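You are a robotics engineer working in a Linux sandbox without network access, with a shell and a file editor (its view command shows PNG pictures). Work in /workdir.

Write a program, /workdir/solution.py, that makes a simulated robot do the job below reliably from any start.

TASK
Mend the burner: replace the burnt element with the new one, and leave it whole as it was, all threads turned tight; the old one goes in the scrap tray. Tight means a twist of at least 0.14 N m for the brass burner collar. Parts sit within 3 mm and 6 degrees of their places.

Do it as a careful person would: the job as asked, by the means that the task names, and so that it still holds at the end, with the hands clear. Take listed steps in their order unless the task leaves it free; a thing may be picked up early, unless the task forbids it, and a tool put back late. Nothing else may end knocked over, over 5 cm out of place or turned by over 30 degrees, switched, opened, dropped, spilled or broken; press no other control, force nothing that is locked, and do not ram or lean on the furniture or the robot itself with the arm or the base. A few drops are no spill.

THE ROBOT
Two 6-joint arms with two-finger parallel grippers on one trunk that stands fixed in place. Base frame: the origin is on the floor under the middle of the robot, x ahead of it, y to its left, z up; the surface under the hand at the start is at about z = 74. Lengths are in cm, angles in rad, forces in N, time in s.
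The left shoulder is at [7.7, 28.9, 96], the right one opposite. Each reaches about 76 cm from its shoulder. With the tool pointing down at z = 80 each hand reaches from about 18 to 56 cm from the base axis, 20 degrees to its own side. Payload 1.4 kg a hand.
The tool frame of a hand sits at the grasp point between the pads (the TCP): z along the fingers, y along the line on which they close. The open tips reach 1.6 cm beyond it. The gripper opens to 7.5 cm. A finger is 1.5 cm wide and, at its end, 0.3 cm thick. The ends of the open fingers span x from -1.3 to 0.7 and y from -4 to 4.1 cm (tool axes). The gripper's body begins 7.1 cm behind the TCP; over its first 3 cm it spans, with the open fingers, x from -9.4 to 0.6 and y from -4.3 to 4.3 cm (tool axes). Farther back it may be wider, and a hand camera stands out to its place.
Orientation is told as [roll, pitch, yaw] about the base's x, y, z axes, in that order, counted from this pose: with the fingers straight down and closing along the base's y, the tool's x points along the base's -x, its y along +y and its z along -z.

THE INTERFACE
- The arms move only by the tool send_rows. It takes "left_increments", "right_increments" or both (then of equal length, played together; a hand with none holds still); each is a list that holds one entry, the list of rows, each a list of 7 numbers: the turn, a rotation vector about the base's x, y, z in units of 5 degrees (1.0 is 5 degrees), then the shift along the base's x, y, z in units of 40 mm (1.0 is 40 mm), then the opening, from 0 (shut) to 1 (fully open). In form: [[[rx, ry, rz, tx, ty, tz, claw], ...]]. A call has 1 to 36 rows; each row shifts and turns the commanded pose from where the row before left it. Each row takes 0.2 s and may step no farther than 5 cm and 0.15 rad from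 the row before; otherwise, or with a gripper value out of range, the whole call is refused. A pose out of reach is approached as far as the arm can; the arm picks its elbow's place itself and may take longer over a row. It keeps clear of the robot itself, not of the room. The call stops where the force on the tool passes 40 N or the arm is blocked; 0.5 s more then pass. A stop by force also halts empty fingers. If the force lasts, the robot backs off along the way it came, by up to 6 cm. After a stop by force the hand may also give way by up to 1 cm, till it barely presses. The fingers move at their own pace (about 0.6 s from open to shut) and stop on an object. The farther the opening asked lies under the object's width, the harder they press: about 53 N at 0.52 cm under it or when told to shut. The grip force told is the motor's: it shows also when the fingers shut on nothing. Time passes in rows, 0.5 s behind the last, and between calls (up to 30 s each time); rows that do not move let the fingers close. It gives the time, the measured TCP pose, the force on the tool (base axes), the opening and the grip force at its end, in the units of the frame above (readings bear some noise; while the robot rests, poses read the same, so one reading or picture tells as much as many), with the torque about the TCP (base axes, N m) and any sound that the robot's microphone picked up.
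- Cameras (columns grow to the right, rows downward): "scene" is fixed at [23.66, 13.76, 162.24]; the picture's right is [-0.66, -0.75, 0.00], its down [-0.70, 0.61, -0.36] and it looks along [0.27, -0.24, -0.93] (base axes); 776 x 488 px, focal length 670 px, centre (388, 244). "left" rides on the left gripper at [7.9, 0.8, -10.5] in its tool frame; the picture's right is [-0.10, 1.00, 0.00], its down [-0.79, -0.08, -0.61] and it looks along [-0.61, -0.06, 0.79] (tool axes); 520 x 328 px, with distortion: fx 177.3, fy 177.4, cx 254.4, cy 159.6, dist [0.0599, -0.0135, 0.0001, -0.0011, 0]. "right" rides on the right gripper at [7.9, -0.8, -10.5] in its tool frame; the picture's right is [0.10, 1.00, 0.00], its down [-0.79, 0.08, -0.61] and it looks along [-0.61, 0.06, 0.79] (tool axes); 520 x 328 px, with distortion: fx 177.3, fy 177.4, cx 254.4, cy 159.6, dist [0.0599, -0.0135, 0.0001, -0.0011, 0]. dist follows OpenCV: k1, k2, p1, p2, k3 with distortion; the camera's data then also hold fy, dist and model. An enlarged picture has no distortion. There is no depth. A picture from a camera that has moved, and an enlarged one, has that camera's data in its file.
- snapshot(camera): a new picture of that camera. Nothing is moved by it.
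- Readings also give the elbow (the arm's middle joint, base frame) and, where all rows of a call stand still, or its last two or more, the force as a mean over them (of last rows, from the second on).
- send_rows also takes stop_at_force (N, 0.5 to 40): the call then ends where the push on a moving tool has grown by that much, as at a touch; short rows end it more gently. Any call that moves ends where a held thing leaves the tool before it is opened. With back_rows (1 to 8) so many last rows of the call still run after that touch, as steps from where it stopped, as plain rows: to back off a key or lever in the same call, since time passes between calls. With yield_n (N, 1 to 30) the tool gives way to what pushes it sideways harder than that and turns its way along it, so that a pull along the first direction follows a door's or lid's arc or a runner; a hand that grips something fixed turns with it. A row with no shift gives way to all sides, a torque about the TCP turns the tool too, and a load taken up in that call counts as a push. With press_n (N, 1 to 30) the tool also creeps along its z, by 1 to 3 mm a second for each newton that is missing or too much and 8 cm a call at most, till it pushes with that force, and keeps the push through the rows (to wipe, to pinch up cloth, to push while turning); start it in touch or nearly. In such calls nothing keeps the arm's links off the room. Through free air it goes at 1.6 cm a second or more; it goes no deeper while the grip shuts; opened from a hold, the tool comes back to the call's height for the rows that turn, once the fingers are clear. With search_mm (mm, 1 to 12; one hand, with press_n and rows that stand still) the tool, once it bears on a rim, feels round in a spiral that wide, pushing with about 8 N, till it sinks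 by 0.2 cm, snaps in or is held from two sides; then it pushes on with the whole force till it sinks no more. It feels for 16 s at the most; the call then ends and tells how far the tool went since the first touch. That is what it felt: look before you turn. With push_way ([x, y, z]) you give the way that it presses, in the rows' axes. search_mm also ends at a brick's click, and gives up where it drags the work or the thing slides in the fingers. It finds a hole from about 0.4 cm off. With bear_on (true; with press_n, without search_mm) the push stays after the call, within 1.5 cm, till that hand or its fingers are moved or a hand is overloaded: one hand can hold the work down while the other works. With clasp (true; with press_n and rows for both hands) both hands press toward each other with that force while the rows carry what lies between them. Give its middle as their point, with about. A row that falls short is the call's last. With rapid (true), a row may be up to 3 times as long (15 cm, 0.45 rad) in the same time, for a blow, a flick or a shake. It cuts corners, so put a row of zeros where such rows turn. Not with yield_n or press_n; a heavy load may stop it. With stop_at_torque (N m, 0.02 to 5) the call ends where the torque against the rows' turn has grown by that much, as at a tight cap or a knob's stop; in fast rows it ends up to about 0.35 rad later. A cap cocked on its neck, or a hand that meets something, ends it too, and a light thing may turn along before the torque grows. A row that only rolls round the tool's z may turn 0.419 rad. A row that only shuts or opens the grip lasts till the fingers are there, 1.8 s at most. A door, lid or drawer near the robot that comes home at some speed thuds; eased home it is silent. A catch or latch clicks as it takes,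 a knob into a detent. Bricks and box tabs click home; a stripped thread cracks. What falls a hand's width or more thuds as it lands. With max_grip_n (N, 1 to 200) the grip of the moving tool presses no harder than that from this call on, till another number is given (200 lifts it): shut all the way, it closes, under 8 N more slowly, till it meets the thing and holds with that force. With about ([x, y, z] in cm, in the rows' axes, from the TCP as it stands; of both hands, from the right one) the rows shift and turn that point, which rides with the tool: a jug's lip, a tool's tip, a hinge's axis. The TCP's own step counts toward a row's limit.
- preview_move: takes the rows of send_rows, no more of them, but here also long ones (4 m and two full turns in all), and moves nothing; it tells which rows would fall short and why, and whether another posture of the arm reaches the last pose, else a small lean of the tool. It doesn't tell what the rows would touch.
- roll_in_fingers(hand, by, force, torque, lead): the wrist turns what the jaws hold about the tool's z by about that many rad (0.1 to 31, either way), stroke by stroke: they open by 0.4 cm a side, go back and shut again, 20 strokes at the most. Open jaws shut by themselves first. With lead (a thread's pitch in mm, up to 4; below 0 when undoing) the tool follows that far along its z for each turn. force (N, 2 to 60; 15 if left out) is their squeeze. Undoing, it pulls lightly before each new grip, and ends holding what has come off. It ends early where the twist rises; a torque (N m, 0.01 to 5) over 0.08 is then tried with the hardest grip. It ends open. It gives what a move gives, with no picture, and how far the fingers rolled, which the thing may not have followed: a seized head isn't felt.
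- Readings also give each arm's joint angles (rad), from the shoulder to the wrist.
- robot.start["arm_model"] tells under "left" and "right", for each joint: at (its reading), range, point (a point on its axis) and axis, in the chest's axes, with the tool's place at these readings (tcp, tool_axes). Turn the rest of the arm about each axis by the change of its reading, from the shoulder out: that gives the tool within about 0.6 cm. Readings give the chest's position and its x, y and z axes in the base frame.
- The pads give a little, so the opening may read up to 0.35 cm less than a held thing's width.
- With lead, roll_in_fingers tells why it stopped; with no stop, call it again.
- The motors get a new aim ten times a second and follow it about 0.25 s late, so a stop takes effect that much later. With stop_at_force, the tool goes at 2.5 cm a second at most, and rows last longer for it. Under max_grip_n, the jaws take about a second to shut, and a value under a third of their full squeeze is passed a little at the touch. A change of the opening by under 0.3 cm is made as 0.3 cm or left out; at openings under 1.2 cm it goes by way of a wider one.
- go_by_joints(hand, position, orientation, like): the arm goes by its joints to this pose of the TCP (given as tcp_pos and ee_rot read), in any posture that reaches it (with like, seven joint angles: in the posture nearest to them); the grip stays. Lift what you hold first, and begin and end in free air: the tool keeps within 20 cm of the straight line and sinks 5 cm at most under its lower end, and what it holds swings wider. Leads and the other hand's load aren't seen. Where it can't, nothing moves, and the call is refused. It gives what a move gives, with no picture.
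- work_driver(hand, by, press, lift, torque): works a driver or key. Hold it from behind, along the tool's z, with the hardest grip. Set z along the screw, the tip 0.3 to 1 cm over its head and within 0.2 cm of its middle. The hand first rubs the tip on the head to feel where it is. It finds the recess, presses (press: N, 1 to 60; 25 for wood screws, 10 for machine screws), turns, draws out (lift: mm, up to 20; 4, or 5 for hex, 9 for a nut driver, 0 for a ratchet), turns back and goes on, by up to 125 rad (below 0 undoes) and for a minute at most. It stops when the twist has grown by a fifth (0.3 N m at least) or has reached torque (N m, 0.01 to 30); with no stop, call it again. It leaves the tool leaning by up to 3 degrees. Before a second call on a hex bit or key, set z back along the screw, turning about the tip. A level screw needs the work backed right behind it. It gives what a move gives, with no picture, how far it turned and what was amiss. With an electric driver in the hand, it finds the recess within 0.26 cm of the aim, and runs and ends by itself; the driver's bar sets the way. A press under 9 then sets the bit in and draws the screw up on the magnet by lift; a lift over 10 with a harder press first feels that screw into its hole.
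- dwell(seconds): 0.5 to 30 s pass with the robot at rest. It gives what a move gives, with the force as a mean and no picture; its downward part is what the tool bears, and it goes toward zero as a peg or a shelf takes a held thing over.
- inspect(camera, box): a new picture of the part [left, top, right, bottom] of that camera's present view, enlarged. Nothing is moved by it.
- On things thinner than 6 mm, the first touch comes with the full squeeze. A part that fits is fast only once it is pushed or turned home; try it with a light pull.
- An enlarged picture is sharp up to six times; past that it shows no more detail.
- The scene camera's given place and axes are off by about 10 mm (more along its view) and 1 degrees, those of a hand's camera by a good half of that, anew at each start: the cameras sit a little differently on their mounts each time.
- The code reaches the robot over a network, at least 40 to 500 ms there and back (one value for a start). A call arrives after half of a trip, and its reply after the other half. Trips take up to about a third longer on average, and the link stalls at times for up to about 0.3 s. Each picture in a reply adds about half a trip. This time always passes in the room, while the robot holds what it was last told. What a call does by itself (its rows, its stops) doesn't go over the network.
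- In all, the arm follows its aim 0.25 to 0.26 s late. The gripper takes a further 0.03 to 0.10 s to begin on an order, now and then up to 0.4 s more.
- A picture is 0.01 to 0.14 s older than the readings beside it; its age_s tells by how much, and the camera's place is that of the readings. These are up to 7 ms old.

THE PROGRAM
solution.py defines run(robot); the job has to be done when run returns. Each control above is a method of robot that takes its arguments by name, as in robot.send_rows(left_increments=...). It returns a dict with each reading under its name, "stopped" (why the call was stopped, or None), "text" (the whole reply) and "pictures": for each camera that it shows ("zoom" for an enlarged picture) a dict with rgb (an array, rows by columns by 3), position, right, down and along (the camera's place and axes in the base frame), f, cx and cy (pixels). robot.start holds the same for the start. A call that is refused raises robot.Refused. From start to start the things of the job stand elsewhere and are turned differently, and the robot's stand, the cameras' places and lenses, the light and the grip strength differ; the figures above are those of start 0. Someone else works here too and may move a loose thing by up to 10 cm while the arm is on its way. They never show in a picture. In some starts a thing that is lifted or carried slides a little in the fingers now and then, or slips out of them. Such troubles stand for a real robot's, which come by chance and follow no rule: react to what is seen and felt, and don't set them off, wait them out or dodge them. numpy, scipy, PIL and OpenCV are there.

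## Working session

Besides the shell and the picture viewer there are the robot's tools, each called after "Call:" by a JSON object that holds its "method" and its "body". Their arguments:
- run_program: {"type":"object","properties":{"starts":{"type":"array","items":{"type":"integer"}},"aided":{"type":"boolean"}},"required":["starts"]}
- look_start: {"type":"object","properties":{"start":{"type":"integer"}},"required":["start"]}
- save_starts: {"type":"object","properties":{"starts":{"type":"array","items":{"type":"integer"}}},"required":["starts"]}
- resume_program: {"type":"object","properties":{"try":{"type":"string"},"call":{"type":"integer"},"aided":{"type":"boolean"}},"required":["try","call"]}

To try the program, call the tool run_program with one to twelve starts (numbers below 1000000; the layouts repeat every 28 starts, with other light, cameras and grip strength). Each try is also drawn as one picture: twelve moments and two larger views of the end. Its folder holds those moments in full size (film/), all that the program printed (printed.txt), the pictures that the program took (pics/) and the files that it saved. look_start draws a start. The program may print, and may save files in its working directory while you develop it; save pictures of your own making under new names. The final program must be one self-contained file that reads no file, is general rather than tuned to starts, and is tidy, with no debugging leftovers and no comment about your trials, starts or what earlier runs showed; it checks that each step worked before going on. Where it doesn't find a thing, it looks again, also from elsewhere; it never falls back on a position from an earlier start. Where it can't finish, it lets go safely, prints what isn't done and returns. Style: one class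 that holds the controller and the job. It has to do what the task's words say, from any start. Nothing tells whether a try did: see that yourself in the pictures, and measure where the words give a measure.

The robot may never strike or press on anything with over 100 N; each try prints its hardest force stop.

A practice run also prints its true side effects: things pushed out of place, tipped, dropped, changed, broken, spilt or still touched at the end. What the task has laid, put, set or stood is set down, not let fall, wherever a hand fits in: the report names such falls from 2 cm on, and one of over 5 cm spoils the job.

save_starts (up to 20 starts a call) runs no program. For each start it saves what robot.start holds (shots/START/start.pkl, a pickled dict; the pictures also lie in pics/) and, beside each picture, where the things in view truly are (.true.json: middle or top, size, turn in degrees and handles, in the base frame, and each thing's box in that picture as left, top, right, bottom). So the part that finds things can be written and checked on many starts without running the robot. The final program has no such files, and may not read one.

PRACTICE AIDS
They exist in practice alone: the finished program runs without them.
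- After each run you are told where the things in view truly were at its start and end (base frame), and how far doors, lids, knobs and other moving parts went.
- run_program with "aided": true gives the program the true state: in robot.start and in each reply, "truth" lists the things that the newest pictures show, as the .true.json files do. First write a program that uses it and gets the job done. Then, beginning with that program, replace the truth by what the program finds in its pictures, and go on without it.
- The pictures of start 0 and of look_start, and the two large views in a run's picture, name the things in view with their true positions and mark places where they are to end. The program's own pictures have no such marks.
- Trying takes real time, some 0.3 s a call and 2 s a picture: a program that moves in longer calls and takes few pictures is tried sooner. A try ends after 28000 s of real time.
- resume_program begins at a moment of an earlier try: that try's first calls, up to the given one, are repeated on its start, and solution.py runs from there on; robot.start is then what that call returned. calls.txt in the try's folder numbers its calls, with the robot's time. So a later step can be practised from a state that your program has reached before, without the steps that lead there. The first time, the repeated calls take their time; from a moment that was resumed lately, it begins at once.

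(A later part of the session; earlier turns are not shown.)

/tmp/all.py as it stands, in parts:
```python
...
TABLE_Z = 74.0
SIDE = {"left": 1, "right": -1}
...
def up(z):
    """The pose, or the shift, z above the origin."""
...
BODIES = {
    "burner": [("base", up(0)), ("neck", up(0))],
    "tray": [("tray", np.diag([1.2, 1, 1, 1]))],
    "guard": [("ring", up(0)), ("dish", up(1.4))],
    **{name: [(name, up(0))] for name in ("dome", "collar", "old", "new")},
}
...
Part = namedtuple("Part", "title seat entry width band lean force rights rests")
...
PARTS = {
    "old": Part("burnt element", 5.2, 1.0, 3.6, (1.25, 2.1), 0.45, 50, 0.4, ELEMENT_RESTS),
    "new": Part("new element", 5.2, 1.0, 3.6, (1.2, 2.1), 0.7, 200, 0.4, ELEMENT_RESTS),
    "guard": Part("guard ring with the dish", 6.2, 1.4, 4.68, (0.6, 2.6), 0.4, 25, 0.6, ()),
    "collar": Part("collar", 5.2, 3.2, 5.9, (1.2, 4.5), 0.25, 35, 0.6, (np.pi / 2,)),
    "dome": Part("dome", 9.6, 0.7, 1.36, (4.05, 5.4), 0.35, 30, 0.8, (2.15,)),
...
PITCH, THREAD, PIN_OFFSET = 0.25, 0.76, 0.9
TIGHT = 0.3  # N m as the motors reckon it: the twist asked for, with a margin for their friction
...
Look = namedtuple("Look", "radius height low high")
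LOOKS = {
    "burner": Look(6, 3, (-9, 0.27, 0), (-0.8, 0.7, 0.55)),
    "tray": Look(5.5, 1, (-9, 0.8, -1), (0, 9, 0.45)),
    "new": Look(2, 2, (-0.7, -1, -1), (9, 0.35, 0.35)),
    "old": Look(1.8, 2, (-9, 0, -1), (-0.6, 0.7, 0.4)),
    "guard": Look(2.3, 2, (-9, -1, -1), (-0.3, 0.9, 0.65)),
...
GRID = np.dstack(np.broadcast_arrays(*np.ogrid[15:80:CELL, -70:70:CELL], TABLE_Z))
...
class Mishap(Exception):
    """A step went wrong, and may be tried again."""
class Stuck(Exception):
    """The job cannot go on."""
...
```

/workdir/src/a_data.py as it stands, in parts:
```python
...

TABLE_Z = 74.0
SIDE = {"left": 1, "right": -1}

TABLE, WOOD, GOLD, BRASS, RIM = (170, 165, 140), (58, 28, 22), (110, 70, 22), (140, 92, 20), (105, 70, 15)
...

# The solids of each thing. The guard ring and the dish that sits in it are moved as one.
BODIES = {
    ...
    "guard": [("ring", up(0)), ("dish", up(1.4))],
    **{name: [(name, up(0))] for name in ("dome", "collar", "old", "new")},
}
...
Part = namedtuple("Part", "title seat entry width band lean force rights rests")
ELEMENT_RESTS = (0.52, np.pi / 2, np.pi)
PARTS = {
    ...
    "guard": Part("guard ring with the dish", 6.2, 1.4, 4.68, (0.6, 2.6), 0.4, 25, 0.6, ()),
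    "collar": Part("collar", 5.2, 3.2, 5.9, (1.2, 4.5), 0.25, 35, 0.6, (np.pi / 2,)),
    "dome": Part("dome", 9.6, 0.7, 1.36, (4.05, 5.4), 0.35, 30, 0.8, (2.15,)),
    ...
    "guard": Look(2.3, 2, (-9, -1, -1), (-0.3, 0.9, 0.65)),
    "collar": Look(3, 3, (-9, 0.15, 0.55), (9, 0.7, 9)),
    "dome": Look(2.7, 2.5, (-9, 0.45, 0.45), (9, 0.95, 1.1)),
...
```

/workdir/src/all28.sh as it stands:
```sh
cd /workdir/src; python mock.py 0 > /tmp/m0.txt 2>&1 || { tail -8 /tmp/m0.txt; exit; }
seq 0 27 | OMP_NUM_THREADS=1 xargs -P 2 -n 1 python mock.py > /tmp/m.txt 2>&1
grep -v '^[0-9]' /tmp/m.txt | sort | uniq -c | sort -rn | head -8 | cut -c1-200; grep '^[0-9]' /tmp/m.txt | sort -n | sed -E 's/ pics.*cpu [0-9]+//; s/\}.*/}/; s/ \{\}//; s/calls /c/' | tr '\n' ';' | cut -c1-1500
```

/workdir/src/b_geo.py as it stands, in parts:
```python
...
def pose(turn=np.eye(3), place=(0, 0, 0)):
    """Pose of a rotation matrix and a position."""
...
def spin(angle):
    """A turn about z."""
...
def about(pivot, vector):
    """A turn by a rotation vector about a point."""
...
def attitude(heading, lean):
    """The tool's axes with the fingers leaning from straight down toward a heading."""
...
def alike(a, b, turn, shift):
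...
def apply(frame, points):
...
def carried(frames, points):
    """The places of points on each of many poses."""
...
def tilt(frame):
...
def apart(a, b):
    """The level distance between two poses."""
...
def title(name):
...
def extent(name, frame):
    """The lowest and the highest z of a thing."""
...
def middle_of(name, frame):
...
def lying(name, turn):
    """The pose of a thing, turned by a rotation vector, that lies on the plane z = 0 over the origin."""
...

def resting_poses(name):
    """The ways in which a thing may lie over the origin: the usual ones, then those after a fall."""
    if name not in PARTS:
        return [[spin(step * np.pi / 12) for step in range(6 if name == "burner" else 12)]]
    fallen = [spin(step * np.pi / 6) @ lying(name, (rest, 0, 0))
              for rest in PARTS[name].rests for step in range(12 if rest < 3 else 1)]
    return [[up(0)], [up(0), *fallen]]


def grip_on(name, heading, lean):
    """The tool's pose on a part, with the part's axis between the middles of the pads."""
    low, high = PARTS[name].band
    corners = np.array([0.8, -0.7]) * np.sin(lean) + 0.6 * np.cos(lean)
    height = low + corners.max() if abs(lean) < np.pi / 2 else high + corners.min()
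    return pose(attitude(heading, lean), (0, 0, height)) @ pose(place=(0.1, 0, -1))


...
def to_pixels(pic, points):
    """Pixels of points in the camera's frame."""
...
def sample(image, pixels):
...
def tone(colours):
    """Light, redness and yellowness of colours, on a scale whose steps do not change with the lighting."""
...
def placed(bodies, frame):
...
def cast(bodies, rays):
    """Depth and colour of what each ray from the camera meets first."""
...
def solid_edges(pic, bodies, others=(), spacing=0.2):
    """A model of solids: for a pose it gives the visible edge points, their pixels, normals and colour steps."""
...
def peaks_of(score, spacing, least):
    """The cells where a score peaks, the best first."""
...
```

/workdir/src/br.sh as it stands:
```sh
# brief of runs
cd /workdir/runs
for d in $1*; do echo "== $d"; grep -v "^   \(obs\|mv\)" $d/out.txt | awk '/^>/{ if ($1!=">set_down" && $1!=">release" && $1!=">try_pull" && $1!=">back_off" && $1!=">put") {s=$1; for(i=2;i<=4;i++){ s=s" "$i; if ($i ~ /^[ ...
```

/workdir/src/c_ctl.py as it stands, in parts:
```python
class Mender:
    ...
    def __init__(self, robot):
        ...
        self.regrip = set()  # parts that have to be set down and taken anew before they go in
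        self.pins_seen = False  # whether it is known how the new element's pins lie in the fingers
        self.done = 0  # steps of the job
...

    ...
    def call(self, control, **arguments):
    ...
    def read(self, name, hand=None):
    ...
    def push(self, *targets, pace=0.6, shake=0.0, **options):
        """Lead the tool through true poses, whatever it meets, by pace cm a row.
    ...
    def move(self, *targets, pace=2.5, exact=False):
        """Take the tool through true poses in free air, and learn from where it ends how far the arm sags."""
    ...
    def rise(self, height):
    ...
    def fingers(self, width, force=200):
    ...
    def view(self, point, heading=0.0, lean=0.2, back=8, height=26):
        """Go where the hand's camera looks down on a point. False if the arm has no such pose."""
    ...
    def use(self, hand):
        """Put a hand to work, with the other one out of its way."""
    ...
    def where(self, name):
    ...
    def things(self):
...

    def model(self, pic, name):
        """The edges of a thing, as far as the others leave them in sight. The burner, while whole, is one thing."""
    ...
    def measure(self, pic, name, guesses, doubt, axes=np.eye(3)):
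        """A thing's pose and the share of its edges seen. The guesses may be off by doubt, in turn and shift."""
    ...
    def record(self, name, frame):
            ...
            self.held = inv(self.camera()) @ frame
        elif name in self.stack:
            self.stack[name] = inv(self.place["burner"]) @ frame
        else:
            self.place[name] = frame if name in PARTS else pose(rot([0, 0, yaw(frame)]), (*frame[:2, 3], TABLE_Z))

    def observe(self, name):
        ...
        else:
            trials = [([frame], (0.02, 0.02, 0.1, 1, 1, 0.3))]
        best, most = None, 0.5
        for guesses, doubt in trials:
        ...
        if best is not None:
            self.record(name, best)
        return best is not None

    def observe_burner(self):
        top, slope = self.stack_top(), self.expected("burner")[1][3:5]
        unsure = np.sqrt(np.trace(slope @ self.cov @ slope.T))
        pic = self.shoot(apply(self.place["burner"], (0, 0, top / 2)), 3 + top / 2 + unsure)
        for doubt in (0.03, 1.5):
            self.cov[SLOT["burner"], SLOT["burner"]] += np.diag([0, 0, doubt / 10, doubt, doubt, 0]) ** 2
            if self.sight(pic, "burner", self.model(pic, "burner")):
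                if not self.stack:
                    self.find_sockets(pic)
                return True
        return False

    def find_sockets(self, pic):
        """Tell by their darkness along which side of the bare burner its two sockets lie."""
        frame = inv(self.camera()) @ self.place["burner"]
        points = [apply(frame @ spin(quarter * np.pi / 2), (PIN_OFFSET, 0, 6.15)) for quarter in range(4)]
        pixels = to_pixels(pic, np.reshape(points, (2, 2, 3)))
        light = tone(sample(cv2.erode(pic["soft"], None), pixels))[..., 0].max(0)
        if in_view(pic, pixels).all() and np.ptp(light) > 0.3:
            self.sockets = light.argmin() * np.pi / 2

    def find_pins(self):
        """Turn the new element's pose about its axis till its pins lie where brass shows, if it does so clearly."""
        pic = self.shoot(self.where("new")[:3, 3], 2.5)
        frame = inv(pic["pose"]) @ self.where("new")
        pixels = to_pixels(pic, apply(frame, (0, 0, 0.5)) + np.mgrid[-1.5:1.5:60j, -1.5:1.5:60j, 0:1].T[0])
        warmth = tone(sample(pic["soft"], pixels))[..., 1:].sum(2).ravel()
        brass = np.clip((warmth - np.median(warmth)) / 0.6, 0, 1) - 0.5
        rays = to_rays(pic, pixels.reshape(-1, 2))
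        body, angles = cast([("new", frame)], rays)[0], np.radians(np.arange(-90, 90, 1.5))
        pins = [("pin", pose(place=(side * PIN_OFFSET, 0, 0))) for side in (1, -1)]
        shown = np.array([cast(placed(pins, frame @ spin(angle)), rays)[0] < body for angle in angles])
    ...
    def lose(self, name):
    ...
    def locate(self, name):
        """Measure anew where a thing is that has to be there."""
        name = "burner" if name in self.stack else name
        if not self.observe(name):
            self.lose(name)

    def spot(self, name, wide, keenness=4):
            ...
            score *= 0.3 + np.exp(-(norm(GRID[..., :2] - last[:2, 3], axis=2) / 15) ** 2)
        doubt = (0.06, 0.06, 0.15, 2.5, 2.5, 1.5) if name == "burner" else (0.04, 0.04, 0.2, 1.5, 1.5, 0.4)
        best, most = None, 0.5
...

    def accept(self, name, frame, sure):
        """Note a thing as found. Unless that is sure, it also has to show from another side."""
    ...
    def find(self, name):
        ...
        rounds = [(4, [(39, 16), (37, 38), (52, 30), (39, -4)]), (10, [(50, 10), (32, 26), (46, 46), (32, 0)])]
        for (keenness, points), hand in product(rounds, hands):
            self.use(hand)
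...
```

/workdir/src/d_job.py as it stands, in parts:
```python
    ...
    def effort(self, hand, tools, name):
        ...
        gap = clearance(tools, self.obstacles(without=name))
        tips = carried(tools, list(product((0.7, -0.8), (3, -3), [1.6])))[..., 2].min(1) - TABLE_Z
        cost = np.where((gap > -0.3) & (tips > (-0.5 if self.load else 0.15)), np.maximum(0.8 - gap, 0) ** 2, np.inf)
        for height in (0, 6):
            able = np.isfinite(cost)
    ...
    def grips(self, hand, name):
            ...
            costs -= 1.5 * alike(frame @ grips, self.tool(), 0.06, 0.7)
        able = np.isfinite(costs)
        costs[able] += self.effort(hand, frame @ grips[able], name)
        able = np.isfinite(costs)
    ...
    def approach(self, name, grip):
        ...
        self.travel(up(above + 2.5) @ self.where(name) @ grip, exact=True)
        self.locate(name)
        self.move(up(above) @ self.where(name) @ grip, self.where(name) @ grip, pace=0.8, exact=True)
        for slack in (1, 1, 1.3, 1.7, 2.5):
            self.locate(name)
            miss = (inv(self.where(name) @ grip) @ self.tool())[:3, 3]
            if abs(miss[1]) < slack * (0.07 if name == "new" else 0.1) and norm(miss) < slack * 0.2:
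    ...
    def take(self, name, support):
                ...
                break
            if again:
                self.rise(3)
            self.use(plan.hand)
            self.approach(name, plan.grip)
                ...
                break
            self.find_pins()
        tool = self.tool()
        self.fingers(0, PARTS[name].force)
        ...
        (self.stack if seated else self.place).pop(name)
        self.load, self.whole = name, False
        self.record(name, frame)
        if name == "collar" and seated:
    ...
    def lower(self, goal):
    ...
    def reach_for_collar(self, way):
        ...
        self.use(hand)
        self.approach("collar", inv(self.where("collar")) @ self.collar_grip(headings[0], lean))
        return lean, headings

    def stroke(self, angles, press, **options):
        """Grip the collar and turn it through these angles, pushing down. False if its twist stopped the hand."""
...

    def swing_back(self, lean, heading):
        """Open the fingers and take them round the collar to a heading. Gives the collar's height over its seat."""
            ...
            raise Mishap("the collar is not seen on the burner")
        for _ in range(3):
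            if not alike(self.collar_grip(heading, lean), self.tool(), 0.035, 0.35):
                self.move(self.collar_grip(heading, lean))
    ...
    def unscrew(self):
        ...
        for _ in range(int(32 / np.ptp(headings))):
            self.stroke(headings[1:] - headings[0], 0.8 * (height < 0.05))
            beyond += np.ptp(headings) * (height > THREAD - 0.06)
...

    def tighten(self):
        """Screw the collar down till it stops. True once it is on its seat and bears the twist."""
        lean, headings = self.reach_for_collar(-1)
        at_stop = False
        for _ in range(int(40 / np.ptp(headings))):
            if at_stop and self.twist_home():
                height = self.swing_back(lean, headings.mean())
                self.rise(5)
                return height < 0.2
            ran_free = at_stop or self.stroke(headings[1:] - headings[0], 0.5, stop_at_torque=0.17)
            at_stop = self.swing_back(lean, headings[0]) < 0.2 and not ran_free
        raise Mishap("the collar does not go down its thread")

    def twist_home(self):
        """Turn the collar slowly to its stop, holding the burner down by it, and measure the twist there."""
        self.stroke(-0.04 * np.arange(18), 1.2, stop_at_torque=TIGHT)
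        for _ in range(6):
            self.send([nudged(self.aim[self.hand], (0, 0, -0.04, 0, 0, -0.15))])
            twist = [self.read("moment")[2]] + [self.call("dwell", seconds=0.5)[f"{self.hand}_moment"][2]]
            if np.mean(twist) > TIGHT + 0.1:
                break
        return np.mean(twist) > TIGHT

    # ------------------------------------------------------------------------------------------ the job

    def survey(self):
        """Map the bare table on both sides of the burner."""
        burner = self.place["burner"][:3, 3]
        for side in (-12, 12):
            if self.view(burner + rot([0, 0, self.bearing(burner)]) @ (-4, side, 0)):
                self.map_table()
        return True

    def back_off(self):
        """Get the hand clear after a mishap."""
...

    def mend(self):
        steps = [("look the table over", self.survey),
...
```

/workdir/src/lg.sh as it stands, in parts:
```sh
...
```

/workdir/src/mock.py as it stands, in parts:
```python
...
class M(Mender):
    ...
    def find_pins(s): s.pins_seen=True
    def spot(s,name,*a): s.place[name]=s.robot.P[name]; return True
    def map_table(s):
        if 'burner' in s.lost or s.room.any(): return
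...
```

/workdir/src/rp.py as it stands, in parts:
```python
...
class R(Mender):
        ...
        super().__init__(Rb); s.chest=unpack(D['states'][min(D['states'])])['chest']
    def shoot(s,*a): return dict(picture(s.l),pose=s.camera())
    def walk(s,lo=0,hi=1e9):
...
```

```bash
cd /workdir/src; sh br.sh 026 | cut -c1-400; sh lg.sh 026_start8 30 62; python mv.py 026 | cut -c1-170
```

```text
== 026_start14
>find burner 0 >find tray 6 >calibrate 6 >find new 27 >survey 30 >take dome table 34 >unscrew 55 >take collar table 120 >take guard table 139 >take old tray 156 >calibrate 157 
  Trying again: the tray is not where it was.
>find tray 187 >take new burner 201 
     pins 207 True [ 63.   31.4  -4.8 -12.7 -66. ] y-66 true [35.6, -14.4, 75.2] t0 y114 err [-0.54 -1.17  0.16]
     pins 217 True [ 60.   29.2 -13.7 -15.8  -1.5] y-67 true [35.6, -14.4, 75.2] t0 y114 err [-0.53 -0.55  0.23]
>seat 223 >take guard burner 237 >seat 250 >take collar burner 274 >seat 288 >tighten 304 >twist_home 358 
  Trying again: the burner is not where it was.
>find burner 367 >tighten 371 >twist_home 386 >take dome burner 400 >seat 414 
  The burner is mended.
>let_go 431 
  END calls 434 clock 759.7 real 1004 cpu 55
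== 026_start2
>find burner 0 >find tray 5 >calibrate 5 >find new 24 >survey 27 >take dome table 31 >unscrew 48 >take collar table 108 >take guard table 126 >take old tray 143 >take new burner 161 
     pins 167 True [ 83.   41.2 -27.8 -32.7  42. ] y42 true [54.0, -21.4, 75.2] t0 y-139 err [-0.34  1.57  0.07]
>seat 176 >take guard burner 193 >seat 205 >take collar burner 226 >seat 238 >tighten 254 >twist_home 307 >take dome burner 318 >seat 330 
  The burner is mended.
>let_go 344 
  END calls 347 clock 650.8 real 840 cpu 38
== 026_start37
>find burner 0 >find tray 8 >calibrate 8 >find new 26 >survey 29 >take dome table 33 >unscrew 52 >calibrate 53 >take collar table 131 >take guard table 151 >take old tray 169 >take new burner 187 
     pins 197 True [ 84.   42.  -35.5 -37.5  40.5] y41 true [49.4, -7.7, 75.2] t0 y-139 err [-0.25 -0.58  0.01]
>seat 203 >take guard burner 223 >seat 239 >take collar burner 254 >seat 266 >tighten 285 >twist_home 339 >take dome burner 349 
  Trying again: the dome is not where it was.
>find dome 354 >take dome burner 357 >seat 369 
  The burner is mended.
>let_go 383 
  END calls 386 clock 740.1 real 980 cpu 49
== 026_start8
>find burner 0 >find tray 8 >calibrate 8 >find new 27 >survey 35 >take dome table 39 
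    !! 48 stopped in row 4 (right hand): the held thing left the tool; the commanded pose is now the measured one ['stopped in row 4 (right hand): the held thing left the tool; the commanded pose is now
  Trying again: the dome slipped out of the fingers.
>find dome 50 >take dome table 88 
  Giving up: no hand can bring the dome to the table. Not done: take off the dome; unscrew the collar; take out the guard ring and the dish; put the burnt element in the scrap tray; plug in the new elem
>let_go 88 
  END calls 91 clock 151.2 real 151 cpu 35
mv 34 [58.8 -27.7 90. ] miss [-0.06 0.07 -0.01] 0.004 sag [0.18 0.14 -0.01] [-4.1, 0.1, -1.4]
35 new 0.92 [65.98 -27.56 73.9 ] t0.3 y-0 true [65.1, -28.7, 75.2] t0 y-127 err [0.89 1.14 -0.1 ]
>survey 35 55.6 r [58.84 -27.66 90.01] F [-4.1, 0.1, -1.4] M [-0.03, -0.01, 0.03] op 3.01 0.1
mv 36 [42.3 -22. 99.8] miss [0.04 -0.05 0.2 ] 0.008 sag [0.15 0.18 -0.01] [1.8, -0.4, 0.0]
mv 38 [33. -4.5 100. ] miss [0.1 -0.06 -0.02] 0.008 sag [0.17 0.15 0.09] [-1.3, -0.2, -0.8]
>take dome table 39 63.6 r [32.99 -4.49 100.01] F [-1.3, -0.2, -0.8] M [0.03, -0.01, 0.02] op 3.01 0.0
mv 40 [47.7 -8. 95. ] miss [-0.04 -0.01 -0.12] 0.007 sag [0.22 0.12 0.08] [-7.6, -3.7, -2.3]
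mv 41 ~ [47.7 -8.1 94.4] miss [-0.06 0.05 0.02] 0.006 sag [0.19 0.12 0.02] [-2.0, -1.4, -1.2]
42 burner 0.83 [48.06 -7.74 74. ] t0.1 y9 true [47.6, -9.1, 77.1] t0 y-83 err [0.47 1.36 0. ]
mv 43 ~ [47.7 -7.9 89.5] miss [0.04 -0.06 -0.09] 0.005 sag [0.14 0.16 0.04] [-1.6, -0.8, -0.7]
44 burner 0.84 [48.06 -7.73 74. ] t0.1 y9 true [47.6, -9.1, 77.1] t0 y-83 err [0.46 1.37 0. ]
mv 46 [47.6 -8. 91.8] miss [0.06 0.1 0.43] 0.013 sag [0.17 0.11 -0.05] [0.7, 0.3, -2.0]
47 dome H 0.90 [47.93 -7.76 85.94] t0.2 y8 true [47.4, -9.1, 88.7] t1 y-83 err [0.52 1.33 0.14]
>put table 47 79.5 r [47.6 -7.97 91.79] F [0.7, 0.3, -2.0] M [-0.01, 0.0, 0.02] op 1.28 27.6
!! 48 stopped in row 4 (right hand): the held thing left the tool; the commanded pose is now the measured one ['stopped in row 4 (right hand): the held thing left the too
Trying again: the dome slipped out of the fingers.
>back_off 48 81.9 r [45.47 -6.57 93.52] F [-0.1, 0.1, -0.5] M [0.0, 0.0, 0.01] op 0.0 0.0
mv 50 [45.3 -6.6 99.5] miss [0.12 0.05 -0. ] 0.002 sag [0.17 0.11 -0.05] [-1.8, -1.1, -0.4]
>find dome 50 85.8 r [45.33 -6.58 99.53] F [-1.8, -1.1, -0.4] M [0.05, -0.02, -0.01] op 1.69 0.1
mv 51 [38.9 -10.5 99.9] miss [-0.04 0.06 0.09] 0.009 sag [0.21 0.12 -0.05] [1.8, 1.3, 0.5]
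mv 57 [52.1 -4.5 90. ] miss [0.13 -0.1 -0.02] 0.002 sag [0.2 0.14 -0.02] [-2.5, -1.4, -1.4]
58 dome 0.02 FAIL [54.83 -3.16 74.05] t0.2 y0 true [47.7, -9.1, 86.5] t0 y-78 err [7.14 5.93 -9.55]
mv 59 [31.6 -19.1 100. ] miss [-0.01 -0.05 -0.04] 0.003 sag [0.26 0.09 -0.03] [0.7, 0.3, 0.7]
026_start14
   slide collar 132 [-0.11  0.03  0.31] [-0.    0.02  0.  ]
   slide collar 287 [ 0.12 -0.02 -0.34] [ 0.   -0.02 -0.  ]
   incense burner 358-365 [46.7, -6.5, 77.1] t0->[46.3, -7.4, 77.1] t0 tool [46. -8. 82.]->[46. -8. 82.]
   new element 358-365 [46.7, -6.6, 80.4] t0->[46.3, -7.4, 80.4] t0 tool [46. -8. 82.]->[46. -8. 82.]
   steel incense dish 358-365 [46.6, -6.6, 82.4] t0->[46.3, -7.4, 82.4] t0 tool [46. -8. 82.]->[46. -8. 82.]
   brass burner collar 358-365 [46.7, -6.5, 81.7] t0->[46.3, -7.4, 81.7] t0 tool [46. -8. 82.]->[46. -8. 82.]
026_start2
   slide collar 117 [-0.07 -0.06  0.72] [ 0.   -0.01 -0.  ]
026_start37
   pierced copper dome 151-155 [34.8, 0.8, 76.9] t0->[37.4, -3.8, 76.9] t0 tool [30. -8. 84.]->[46.  5. 88.]
026_start8
```

```bash
cd /workdir/src; sh lg.sh 026_start14 345 398 | sed -E 's/sag \[[^]]*\] //; s/ err .*//' | cut -c1-125; cat > tw.py <<'E'
from off import *
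# calls with moments
D=load(sys.argv[1]); a,b=map(int,sys.argv[2:4])
for c in range(a,b+1):
    st=unpack(D['states'][c]); n=st['lastnow']; h=st['hand']; ctl,k=st['lastcall']
    if ctl!='inspect': print(c,ctl[:5],len(k.get(h+'_increments',[[]])[0]),n[h+'_tcp_pos'],n[h+'_ee_rot'],'aim',(st['aim'][h][:3,3]-n[h+'_tcp_pos']).round(1),'F',n[h+'_ft_force'],'M',n[h+'_moment'],n[h+'_opening'],n[h+'_grip_force'],'STOP'*bool(n['stopped']))
E
python tw.py 026_start14 359 363; python tw.py 026_start37 340 345; python tw.py 026_start2 308 314
```

```text
345 burner 0.84 [46.05 -7.73 74.01] t0.2 y64 true [46.7, -6.5, 77.1] t0 y-114
346 collar S 0.93 [46.06 -7.69 79.38] t0.2 y65 true [46.7, -6.5, 81.9] t0 y-69
mv 348 [46. -7.8 82.3] miss [-0.17 0.17 -0.41] 0.028 [-0.3, -1.4, 1.0]
mv 350 [46.1 -8. 82.3] miss [-0.03 -0.08 -0.01] 0.006 [-1.9, 0.3, 0.7]
351 burner 0.85 [46.07 -7.76 74.01] t0.2 y64 true [46.7, -6.5, 77.1] t0 y-114
352 collar S 0.93 [46.08 -7.72 79.29] t0.2 y65 true [46.7, -6.5, 81.8] t0 y157
!! 354 stopped in row 20 (right hand): the torque grew by the amount asked; the commanded pose is now the measured one ['stop
mv 354 [45.9 -7.7 82. ] miss [-0.05 0.1 -0.3 ] 0.040 [4.4, 2.5, 0.3]
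mv 356 [46.2 -8.1 82.2] miss [-0.04 -0.01 0.04] 0.014 [-1.9, -0.3, 0.5]
357 burner 0.83 [46.01 -7.74 74.01] t0.2 y64 true [46.7, -6.5, 77.1] t0 y-114
358 collar S 0.93 [46.02 -7.7 79.19] t0.2 y65 true [46.7, -6.5, 81.7] t0 y23
>twist_home 358 644.6 r [46.16 -8.11 82.19] F [-1.9, -0.3, 0.5] M [0.01, -0.01, 0.02] op 7.5 0.2
mv 360 [45.7 -8.6 81.9] miss [0.22 0.47 -0.96] 0.062 [2.1, -1.6, 5.0]
mv 364 [45.6 -7.9 81.9] miss [0.12 0.02 0.18] 0.010 [0.2, -0.3, -1.3]
365 burner 0.41 FAIL [46.01 -7.74 74.01] t0.2 y64 true [46.3, -7.4, 77.1] t0 y-135
Trying again: the burner is not where it was.
>back_off 365 660.1 r [45.6 -7.92 81.94] F [0.2, -0.3, -1.3] M [0.02, 0.04, 0.0] op 7.46 0.0
mv 367 [45.6 -8. 87.8] miss [0.01 0.04 0.1 ] 0.002 [0.3, 0.1, -0.5]
>find burner 367 664.3 r [45.58 -7.97 87.83] F [0.3, 0.1, -0.5] M [0.06, 0.04, 0.0] op 7.46 0.1
mv 368 [38.9 -11.6 100. ] miss [0.12 -0.03 -0.01] 0.004 [1.0, 0.9, -0.2]
371 burner 0.98 [45.76 -8.62 74. ] t0.0 y43 true [46.3, -7.4, 77.1] t0 y-135
>tighten 371 666.7 r [38.9 -11.6 99.97] F [1.0, 0.9, -0.2] M [0.04, -0.02, 0.0] op 7.46 0.1
mv 372 [45.9 -8.9 89.5] miss [-0.14 -0.07 -0.16] 0.010 [-3.7, -2.1, -0.5]
mv 373 ~ [45.7 -9. 89.3] miss [0.06 0.04 -0.01] 0.007 [0.7, -0.2, 0.1]
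374 burner 0.76 [45.68 -8.51 74.01] t0.0 y43 true [46.3, -7.4, 77.1] t0 y-135
mv 375 ~ [45.7 -8.8 82.2] miss [-0.02 -0.08 -0.05] 0.003 [-1.0, -0.2, 0.7]
376 burner 0.83 [45.63 -8.49 74. ] t0.0 y43 true [46.3, -7.4, 77.1] t0 y-135
mv 377 ~ [45.5 -8.9 82. ] miss [0.11 0.08 0.14] 0.002 [-1.3, -0.5, -0.1]
378 burner 0.83 [45.62 -8.51 74. ] t0.0 y43 true [46.3, -7.4, 77.1] t0 y-135
mv 379 ~ [45.8 -8.8 82.1] miss [-0.13 -0.04 0.01] 0.003 [0.7, -0.1, -1.0]
380 burner 0.84 [45.63 -8.52 74.01] t0.0 y43 true [46.3, -7.4, 77.1] t0 y-135
!! 382 stopped in row 2 (right hand): the torque grew by the amount asked; the commanded pose is now the measured one ['stopp
mv 382 [45.7 -8.9 82.1] miss [-0.38 0.52 -0.57] 2.291 [0.3, -1.4, 0.1]
mv 384 [45.7 -8.8 82.2] miss [-0.02 -0.09 -0.1 ] 0.004 [-1.0, -1.3, 0.2]
385 burner 0.81 [45.62 -8.56 74. ] t0.0 y39 true [46.3, -7.5, 77.1] t0 y-140
386 collar S 0.90 [45.6 -8.52 79.19] t0.0 y39 true [46.3, -7.5, 81.7] t0 y-7
>twist_home 386 690.0 r [45.68 -8.77 82.24] F [-1.0, -1.3, 0.2] M [0.0, 0.02, 0.0] op 7.46 0.1
!! 388 stopped in row 6 (right hand): the torque grew by the amount asked; the commanded pose is now the measured one ['stopp
mv 388 [45.6 -8.8 82.2] miss [-0.09 0.05 -1.18] 0.570 [-2.2, -0.4, 0.6]
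mv 396 [45.3 -8.8 81.9] miss [0.01 0.08 0.23] 0.014 [0.0, 0.2, -0.1]
397 burner 0.79 [45.64 -9. 74.01] t0.0 y34 true [46.2, -7.9, 77.1] t0 y-144
398 collar S 0.89 [45.66 -8.98 79.21] t0.1 y34 true [46.2, -7.9, 81.7] t0 y-16
359 send_ 2 [46.58, -6.01, 82.35] [-0.039, -0.302, 1.707] aim [-0.2 -0.7 -0.5] F [0.5, 0.5, 0.2] M [0.01, -0.07, 0.04] 5.81 32.2 
360 send_ 19 [46.18, -6.53, 82.11] [-0.01, -0.283, 1.075] aim [ 0.  -0.3 -1.4] F [2.1, -1.6, 5.0] M [0.03, 0.45, 0.56] 5.87 35.7 
361 send_ 2 [46.23, -6.42, 82.13] [-0.011, -0.288, 1.034] aim [-0.  -0.4 -1.6] F [5.2, 0.4, 7.1] M [0.0, 0.51, 0.55] 5.87 35.8 
362 dwell 0 [46.23, -6.42, 82.13] [-0.01, -0.288, 1.031] aim [-0.  -0.4 -1.6] F [3.0, -1.2, 7.1] M [0.01, 0.59, 0.55] 5.87 35.6 
363 send_ 2 [46.25, -6.21, 81.11] [-0.001, -0.298, 0.981] aim [-0.  -0.6 -0.6] F [-1.3, -0.7, -0.7] M [0.02, -0.01, 0.02] 7.46 0.1 
340 send_ 2 [46.21, 6.35, 82.02] [0.007, -0.214, 0.632] aim [-0.3 -0.3  0.2] F [0.9, 0.1, 1.1] M [-0.16, -0.06, 0.0] 5.84 34.4 
341 send_ 19 [45.98, 6.34, 81.83] [-0.024, -0.216, 0.018] aim [ 0.  -0.2 -0.8] F [-0.8, -0.5, 4.8] M [0.2, 0.01, 0.6] 5.78 30.3 
342 send_ 2 [45.97, 6.34, 81.83] [-0.026, -0.217, -0.017] aim [ 0.  -0.2 -1. ] F [-0.1, -1.4, 4.9] M [0.17, 0.08, 0.62] 5.78 30.4 
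343 dwell 0 [45.97, 6.34, 81.83] [-0.024, -0.217, -0.018] aim [ 0.  -0.2 -1. ] F [0.0, -1.1, 5.3] M [0.19, 0.07, 0.63] 5.78 30.3 
344 send_ 2 [46.35, 6.34, 81.18] [-0.019, -0.229, -0.071] aim [-0.4 -0.2 -0.3] F [0.4, -1.4, 1.8] M [0.04, 0.02, 0.04] 7.46 0.0 
345 send_ 5 [46.09, 6.69, 81.7] [-0.028, -0.234, -0.545] aim [-0.1 -0.4  0.5] F [0.3, -0.2, 0.1] M [-0.01, 0.0, 0.01] 7.46 0.0 
308 send_ 2 [43.05, -11.42, 82.13] [-0.035, -0.255, 1.759] aim [ 0.2 -0.2 -0.4] F [-0.2, 0.6, 1.0] M [0.04, 0.03, -0.07] 5.82 33.7 
309 send_ 19 [42.92, -11.48, 82.02] [-0.047, -0.267, 1.457] aim [ 0.2 -0.1 -0.4] F [1.2, 0.4, -0.2] M [-0.12, 0.31, 0.12] 5.77 30.8 STOP
310 send_ 2 [42.92, -11.49, 81.99] [-0.047, -0.265, 1.433] aim [ 0.2 -0.1 -0.5] F [-0.6, -0.7, 2.1] M [0.1, -0.09, 0.24] 5.77 31.1 
311 dwell 0 [42.94, -11.52, 82.0] [-0.047, -0.265, 1.433] aim [ 0.2 -0.1 -0.5] F [0.6, 0.1, 1.5] M [0.06, -0.11, 0.22] 5.77 30.8 
312 send_ 2 [42.93, -11.52, 81.99] [-0.047, -0.264, 1.422] aim [ 0.2 -0.1 -0.7] F [3.2, -0.2, 4.1] M [0.1, 0.23, 0.53] 5.77 30.8 
313 dwell 0 [42.93, -11.52, 81.99] [-0.047, -0.264, 1.422] aim [ 0.2 -0.1 -0.7] F [2.3, -0.5, 3.4] M [0.1, 0.2, 0.54] 5.77 31.2 
314 send_ 2 [42.9, -11.44, 81.86] [-0.045, -0.269, 1.379] aim [ 0.2 -0.2 -0.5] F [0.6, -0.5, 0.3] M [-0.01, 0.08, 0.06] 7.47 0.0 
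```

```bash
cd /workdir/src; cp [a-k]_*.py old/; cat > /tmp/e.py <<'E'
import sys; sys.path.insert(0,'/workdir/src')
from ed import *
A.rep('''are moved as one.''','''are moved as one, unless they come apart.''')
A.rep('''for name in ("dome", "collar", "old", "new")}''','''for name in ("dome", "collar", "dish", "ring", "old", "new")}''')
A.rep('''    "collar": Part("collar", 5.2, 3.2, 5.9, (1.2, 4.5), 0.25, 35, 0.6, (np.pi / 2,)),''','''    "ring": Part("guard ring", 6.2, 1.4, 4.68, (0.4, 1.3), 0.4, 25, 0.8, TUBE_RESTS),
    "dish": Part("dish", 7.6, 0.3, 4.68, (0.45, 1.2), 0.4, 25, 0.9, TUBE_RESTS),
    "collar": Part("collar", 5.2, 3.2, 5.9, (1.2, 4.5), 0.25, 35, 0.6, TUBE_RESTS),''')
A.rep('ELEMENT_RESTS = (0.52, np.pi / 2, np.pi)','ELEMENT_RESTS, TUBE_RESTS = (0.52, np.pi / 2, np.pi), (np.pi / 2, np.pi)')
A.rep('''    "collar": Look(''','''    "ring": Look(2.3, 1.5, (-9, 0.5, 0.2), (9, 1, 0.8)),
    "dish": Look(2.3, 1, (-9, -1, -1), (-0.25, 0.35, 0.45)),
    "collar": Look(''')
B.sub('def resting_poses','def grip_on','''def resting_poses(name):
    """The ways in which a thing may lie over the origin, each with how far it may be off: upright, fallen, askew."""
    doubt = (0.06, 0.06, 0.15, 2.5, 2.5, 1.5) if name == "burner" else (0.04, 0.04, 0.2, 1.5, 1.5, 0.4)
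    if name not in PARTS:
        return [([spin(step * np.pi / 12) for step in range(6 if name == "burner" else 12)], doubt)]

    def tilted(tilts):
        return [spin(turn) @ lying(name, (angle, 0, 0)) for angle in tilts
                for turn in np.linspace(0, 2 * np.pi, 1 + int(11.5 * np.sqrt(np.sin(angle))), endpoint=False)]
    return [([up(0)], doubt), (tilted((0, *PARTS[name].rests)), doubt),
            (tilted(np.linspace(0, 1 if name == "guard" else np.pi, 8)), (0.2, 0.2, 0.2, 1.5, 1.5, 1.5))]


''')
C.sub('    def model(self','    def shoot','''    def solids(self, viewpoint, without):
        """The solids of the things whose places are known, in the frame of a viewpoint."""
        return [body for name in self.things() if name not in without + self.lost
                for body in placed(BODIES[name], inv(viewpoint) @ self.where(name))]

    def surface(self, eye, points, without):
        """The z at which the lines from an eye through points meet the table or a known thing."""
        viewpoint = pose(attitude(0, 0), eye)
        rays = apply(inv(viewpoint), points)
        return np.maximum(eye[2] - cast(self.solids(viewpoint, [without]), rays / rays[:, 2:])[0], TABLE_Z)

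    def model(self, pic, name):
        """The edges of a thing, as far as the others leave them in sight. The burner, while whole, is one thing."""
        group = [name] + [part for part in self.stack if name == "burner" and self.whole]
        bodies = BODIES[name] + [body for part in group[1:] for body in placed(BODIES[part], self.stack[part])]
        return solid_edges(pic, bodies, self.solids(pic["pose"], group), 0.2 if name in PARTS else 0.25)

''')
C.rep('''            trials = [([frame], (0.02, 0.02, 0.1, 1, 1, 0.3))]
''','''            trials = [([frame], (0.02, 0.02, 0.1, 1, 1, 0.3) if tilt(frame) < 0.1 else (0.08, 0.08, 0.1, 1, 1, 0.7))]
''')
C.rep('''            self.record(name, best)
        return best is not None
''','''            self.record(name, best)
        if name == "guard" and name not in self.lost and (best is not None or name not in self.place):
            self.check_guard(pic)
        return best is not None

    def clay_seen(self, pic, frame):
        """Whether clay shows on the wall, and on the top, of a guard ring with this pose."""
        frame = inv(pic["pose"]) @ frame
        front = np.arctan2(*inv(frame)[1::-1, 3])
        arcs = [(front + np.linspace(-1, 1, 15), 2.34, 0.9), (front + np.linspace(-2, 2, 15), 1.9, 1.7)]
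        points = apply(frame, [np.c_[r * np.cos(arc), r * np.sin(arc), 0 * arc + z] for arc, r, z in arcs])
        wall, top = (tone(sample(pic["soft"], to_pixels(pic, points)))[..., 1] > 0.45).mean(1)
        return wall > 0.25, top > 0.6

    def check_guard(self, pic):
        """Notice that the guard ring and the dish have come apart."""
        wall, top = self.clay_seen(pic, self.where("guard"))
        if top or not wall:
            self.split_guard("ring" if wall else "dish")

    def split_guard(self, kept=None):
        """Go on with the guard ring and the dish singly. If the hand held both, it has kept this one."""
        frame, held = self.where("guard"), self.load == "guard"
        self.stack.pop("guard", None)
        self.place.pop("guard", None)
        self.lost = [name for name in self.lost if name != "guard"]
        for name, at in BODIES["guard"]:
            if held and name == kept:
                self.load = name
            else:
                self.lost.append(name)
            self.record(name, frame @ at)
        raise Mishap("the guard ring and the dish have come apart")
''')
C.sub('        doubt = (0.06, 0.06, 0.15, 2.5, 2.5, 1.5) if','    def accept','''        cells = list(islice(peaks_of(score, 2 * look.radius, 0.003), keenness))
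        closeups, best, most = {}, None, 0.5
        for (poses, doubt), cell in product(resting_poses(name), cells):
            eye, point = wide["pose"][:3, 3], GRID[cell] + (0, 0, look.height)
            if name in PARTS:
                point += (self.surface(eye, [point], name) - TABLE_Z) * (eye - point) / (eye - point)[2]
            if cell not in closeups:
                closeups[cell] = self.shoot(point, 2 * look.radius + 2)
            frame, share = self.measure(closeups[cell], name, pose(place=point - (0, 0, look.height)) @ poses, doubt)
            share -= 0.3 * doubt[0]
            if share > most and self.may_be(name, frame, closeups[cell]):
                best, most = frame, share
            if most > 0.72:
                break
        return best is not None and self.accept(name, best, sure=most > 0.72 and tilt(best) < 0.2)

    def spot_on_burner(self, name):
        """Look whether a part has fallen onto its place in the burner."""
        if not self.observe("burner"):
            return False
        seats = [self.place["burner"] @ up(PARTS[name].seat + lift) for lift in (0, 0.9)]
        pic = self.shoot(middle_of(name, seats[0]), LOOKS[name].radius + 2.5)
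        frame, share = self.measure(pic, name, seats, (0.04, 0.04, 0.001, 0.15, 0.15, 0.3))
        if share > 0.68 and self.may_be(name, frame, pic):
            del self.place[name]
            self.stack[name] = inv(self.place["burner"]) @ frame
        return name in self.stack

    def may_be(self, name, frame, pic):
        """Whether a thing can be where it seems to be: not in the table, and not where another part is."""
        if name == "guard" and self.clay_seen(pic, frame) != (True, False):
            return False
        return name not in PARTS or extent(name, frame)[0] > TABLE_Z - 1.2 and all(
            norm(middle_of(name, frame) - middle_of(other, self.where(other))) > 1.5
            for other in self.place if other in PARTS and other not in self.lost)

''')
C.sub('        for (keenness, points), hand in product(rounds, hands):','    def map_table','''        if name in PARTS and last and apart(self.place[name], self.place["burner"]) < 8:
            if self.view(self.place["burner"][:3, 3], 0, 0.3, 1, 19) and self.spot_on_burner(name):
                return self.lost.remove(name)
        for (keenness, points), hand in product(rounds, hands):
            self.use(hand)
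            for point in [*last, *np.multiply(points, (1, SIDE[hand]))]:
                if self.view(point, height=16 if self.load else 26) and self.spot(name, self.map_table(), keenness):
                    return self.lost.remove(name)
            if name == "guard":
                self.split_guard()
        raise Stuck(f"the {title(name)} is nowhere to be seen")

''')
C.rep('''        name = "burner" if name in self.stack else name
        if not self.observe(name):
            self.lose(name)
''','''        if name in self.stack:
            self.locate("burner")
        elif not self.observe(name):
            self.lose(name)
''')
C.rep('''        self.pins_seen = False  #''','''        self.foiled = []  # tool poses at which a grip has failed
        self.pins_seen = False  #''')
D.sub('''        tips = carried(tools, list(product((0.7, -0.8), (3, -3)''','''        for height in (0, 6):''','''        spread = np.outer((1, -1), PARTS[name].width / 2 + np.r_[0.3, 1.4]).ravel()
        tips = carried(tools, list(product((0.7, -0.8), spread, [1.6])))
        sunk = self.surface(ZENITH, tips.reshape(-1, 3), name).reshape(tips.shape[:2]) - tips[..., 2]
        able = (gap > -0.3) & (tips[..., 2].min(1) > TABLE_Z + (-0.5 if self.load else 0.15))
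        cost = np.where(able, np.maximum(0.8 - gap, 0) ** 2 + 3 * np.clip(sunk.max(1), 0, 1), np.inf)
''')
A.rep('TABLE_Z = 74.0\n','TABLE_Z = 74.0\nZENITH = np.array([40.0, 0, 5000])\n')
D.rep('''        able = np.isfinite(costs)
        costs[able] += self.effort(hand, frame''','''        for tool in self.foiled:
            costs += 2 * alike(frame @ grips, tool, 0.45, 2)
        able = np.isfinite(costs)
        costs[able] += self.effort(hand, frame''')
D.rep('''        self.locate(name)
        self.move(up(above)''','''        self.locate(name)
        if name == "guard" and name in self.stack:
            self.observe(name)
        self.foiled.append(self.where(name) @ grip)
        self.move(up(above)''')
D.rep('''        self.load, self.whole = name, False
''','''        self.load, self.whole, self.foiled = name, False, []
''')
D.rep('''self.collar_grip(headings[0], lean))
        return lean''','''self.collar_grip(headings[0], lean))
        self.foiled = []
        return lean''')
D.rep('''            if again:
                self.rise(3)
''','''            if again:
                self.rise(3)
''')
D.rep('''            self.find_pins()
        tool = self.tool()''','''            self.foiled.pop()
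            self.find_pins()
        tool = self.tool()''')
D.sub('    def stroke(self','    def swing_back','''    def screwed(self, tool, angle, press):
        """A tool's pose on the collar, turned along the thread and pushed down by press cm."""
        return up(PITCH * angle / (2 * np.pi) - press) @ about(self.place["burner"][:3, 3], (0, 0, angle)) @ tool

    def stroke(self, turn, press, **options):
        """Grip the collar and turn it, pushing down. False if its twist stopped the hand."""
        tool = self.tool()
        self.fingers(0, PARTS["collar"].force)
        angles = np.linspace(0, turn, int(abs(turn) / 0.13) + 2)[1:]
        return self.push(*[self.screwed(tool, angle, press) for angle in angles], pace=2.5, **options)

''')
D.rep('self.stroke(headings[1:] - headings[0], 0.8 * (height < 0.05))','self.stroke(np.ptp(headings), 0.8 * (height < 0.05))')
D.sub('    def tighten(self','    # ------------------------------------------------------------------------------------------ the job','''    def tighten(self):
        """Screw the collar down. True once it is on its seat and bears the twist; if it jams, it is undone again."""
        lean, headings = self.reach_for_collar(-1)
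        height, firm = self.stack["collar"][2, 3] - PARTS["collar"].seat, 0
        for _ in range(int(40 / np.ptp(headings))):
            free = 2 * np.pi * height / PITCH - 0.9
            if height < 0.2 and (firm or free < 0.5):
                if self.twist_home(np.ptp(headings)):
                    height = self.swing_back(lean, headings.mean())
                    self.rise(5)
                    return height < 0.2
            elif firm > 1:
                self.rise(5)
                return self.unscrew()
            else:
                ran = self.stroke(-min(free, np.ptp(headings)), 0.5, stop_at_torque=0.1)
                firm = 0 if ran and self.read("moment")[2] < TIGHT else firm + 1
            height = self.swing_back(lean, headings[0])
        raise Mishap("the collar does not go down its thread")

    def twist_home(self, span):
        """Turn the collar step by step, holding the burner down by it. True once the twist is measured as tight."""
        tool, turn, firm = self.tool(), 0, 0
        self.fingers(0, PARTS["collar"].force)
        while turn < span and firm < 4:
            turn += 0.04 if firm else 0.1
            self.push(self.screwed(tool, -turn, 1 + 0.4 * firm), pace=3)
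            twist = self.read("moment")[2]
            firm = firm + 1 if twist > TIGHT / 2 else 0
            if twist > TIGHT + 0.1:
                break
        return self.call("dwell", seconds=0.5)[f"{self.hand}_moment"][2] > TIGHT

''')
D.sub('''        for _ in range(3):
            with suppress''','    def mend','''        troubles = Mishap, Stuck, self.robot.Refused
        for in_place in (False, False, True, True):
            with suppress(*troubles):
                if self.load and in_place:
                    frame = self.where(self.load)
                    self.lower(up(TABLE_Z - extent(self.load, frame)[0]) @ frame)
                    self.release("table")
                elif self.load:
                    self.put("table")
        for leave in (self.back_off, self.withdraw):
            with suppress(*troubles):
                leave()

''')
F('mock.py').rep("    def spot(s,","    def spot_on_burner(s,name): return False\n    def spot(s,")
E
python /tmp/e.py; sh all28.sh; cat > /tmp/q.py <<'E'
import sys; sys.path.insert(0,'/workdir/src')
from rp import *
import itertools
for run in ('026_start14','026_start37','026_start2','024_start1','023_start3','024_start8'):
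    b=R(run); o=[]
    for l in b.D['log']:
        if l.get('name')=='guard':
            list(b.walk(l['call'],l['call'])); b.l=l; o.append(''.join(str(int(v)) for v in b.clay_seen(b.shoot(),b.where('guard'))))
    print(run,*o)
    if run<'026': continue
    M=[]
    for c,st in b.D['states'].items():
        st=unpack(st)
        if 'stop_at_torque' in st.get('lastcall',(0,{}))[1]: M.append(st['lastnow'][st['hand']+'_moment'][2])
    print(M)
E
python /tmp/q.py; python sh.py 026_start14 183,184,185,129,132,284,287 4; sh lg.sh 026_start14 180 186 | grep -v ^mv | cut -c1-130;  python rel.py 026_start2 108 122;  python rel.py 026_start14 120 135
```

```text
     28 The burner is mended.
0 t680 c209;1 t677 c209;2 t677 c209;3 t673 c209;4 t674 c209;5 t681 c209;6 t675 c209;7 t687 c209;8 t681 c209;9 t719 c216;10 t677 c209;11 t676 c209;12 t679 c209;13 t683 c209;14 t704 c209;15 t677 c209;16 t673 c206;17 t679 c209;18 t708 c216;19 t682 c209;20 t711 c216;21 t672 c209;22 t681 c209;23 t682 c209;24 t684 c207;25 t676 c209 {'spares': (-0.3, 3, 88)};26 t676 c209;27 t673 c209;
026_start14 10 10 10 10 10 10 10 10 10 10 10 10 10 10 10
[0.0, 0.01, 0.02, 0.05, 0.04, 0.05, 0.08, -0.07, 0.56, -0.14, -0.04]
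026_start37 10 10 10 10 10 10 10 10 10 10 10 10 10
[0.02, 0.07, 0.05, 0.09, -0.01, 0.03, 0.05, -0.18, 0.6]
026_start2 10 10 10 10 10 10 10 10 10 10 10 10 10
[0.03, 0.02, 0.05, 0.06, 0.02, 0.01, 0.03, -0.05, 0.12]
024_start1 10 10 10 10 10 10 10 10 10 10 10 10 10 10 10
023_start3 10 10 10 10 10 10 10 10 10 10 10 10 10
024_start8 11 11 11 11 11
182 old H 0.98 [46.29 -7.72 82.1 ] t0.7 y65 true [46.5, -6.5, 83.3] t0 y-114 err [-0.2 -1.23 -0. ]
>put tray 182 329.6 l [45.88 -7.29 85.04] F [0.1, -0.6, -1.6] M [0.0, 0.0, 0.04] op 3.49 54.0
185 old H 0.83 [58.88 8.5 76.92] t0.4 y76 true [58.7, 10.2, 78.2] t0 y-102 err [0.18 -1.69 -0.08]
186 tray 0.45 FAIL [58.96 8.5 74. ] t0.0 y46 true [60.3, 7.6, 75.1] t0 y-135 err [-1.34 0.9 0. ]
Trying again: the tray is not where it was.
>back_off 186 335.6 l [58.36 8.88 79.86] F [4.4, -2.1, -0.5] M [0.03, 0.05, -0.03] op 3.49 54.0
117 collar [-0.04 -0.1   4.7 ] t0.8 y0 true [-0.1 -0.1  4.7] 1 142.0 [0.3, -0.3, -2.0] sock 0.0
120 collar [-13.15   3.97  -3.02] t1.8 y20 true [-13.    4.   -3.2] 2 163.0 [-0.2, 0.6, -1.7] sock 0.0
129 collar [-0.11 -0.2   5.52] t0.6 y-0 true [-0.2 -0.2  5.5] 1 131.0 [-1.4, -1.2, -3.1] sock 0.0
132 collar [-4.24 14.22 -3.01] t1.4 y23 true [-4.2 14.1 -2.8] 0 154.0 [-0.6, -0.9, -1.5] sock 0.0
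```

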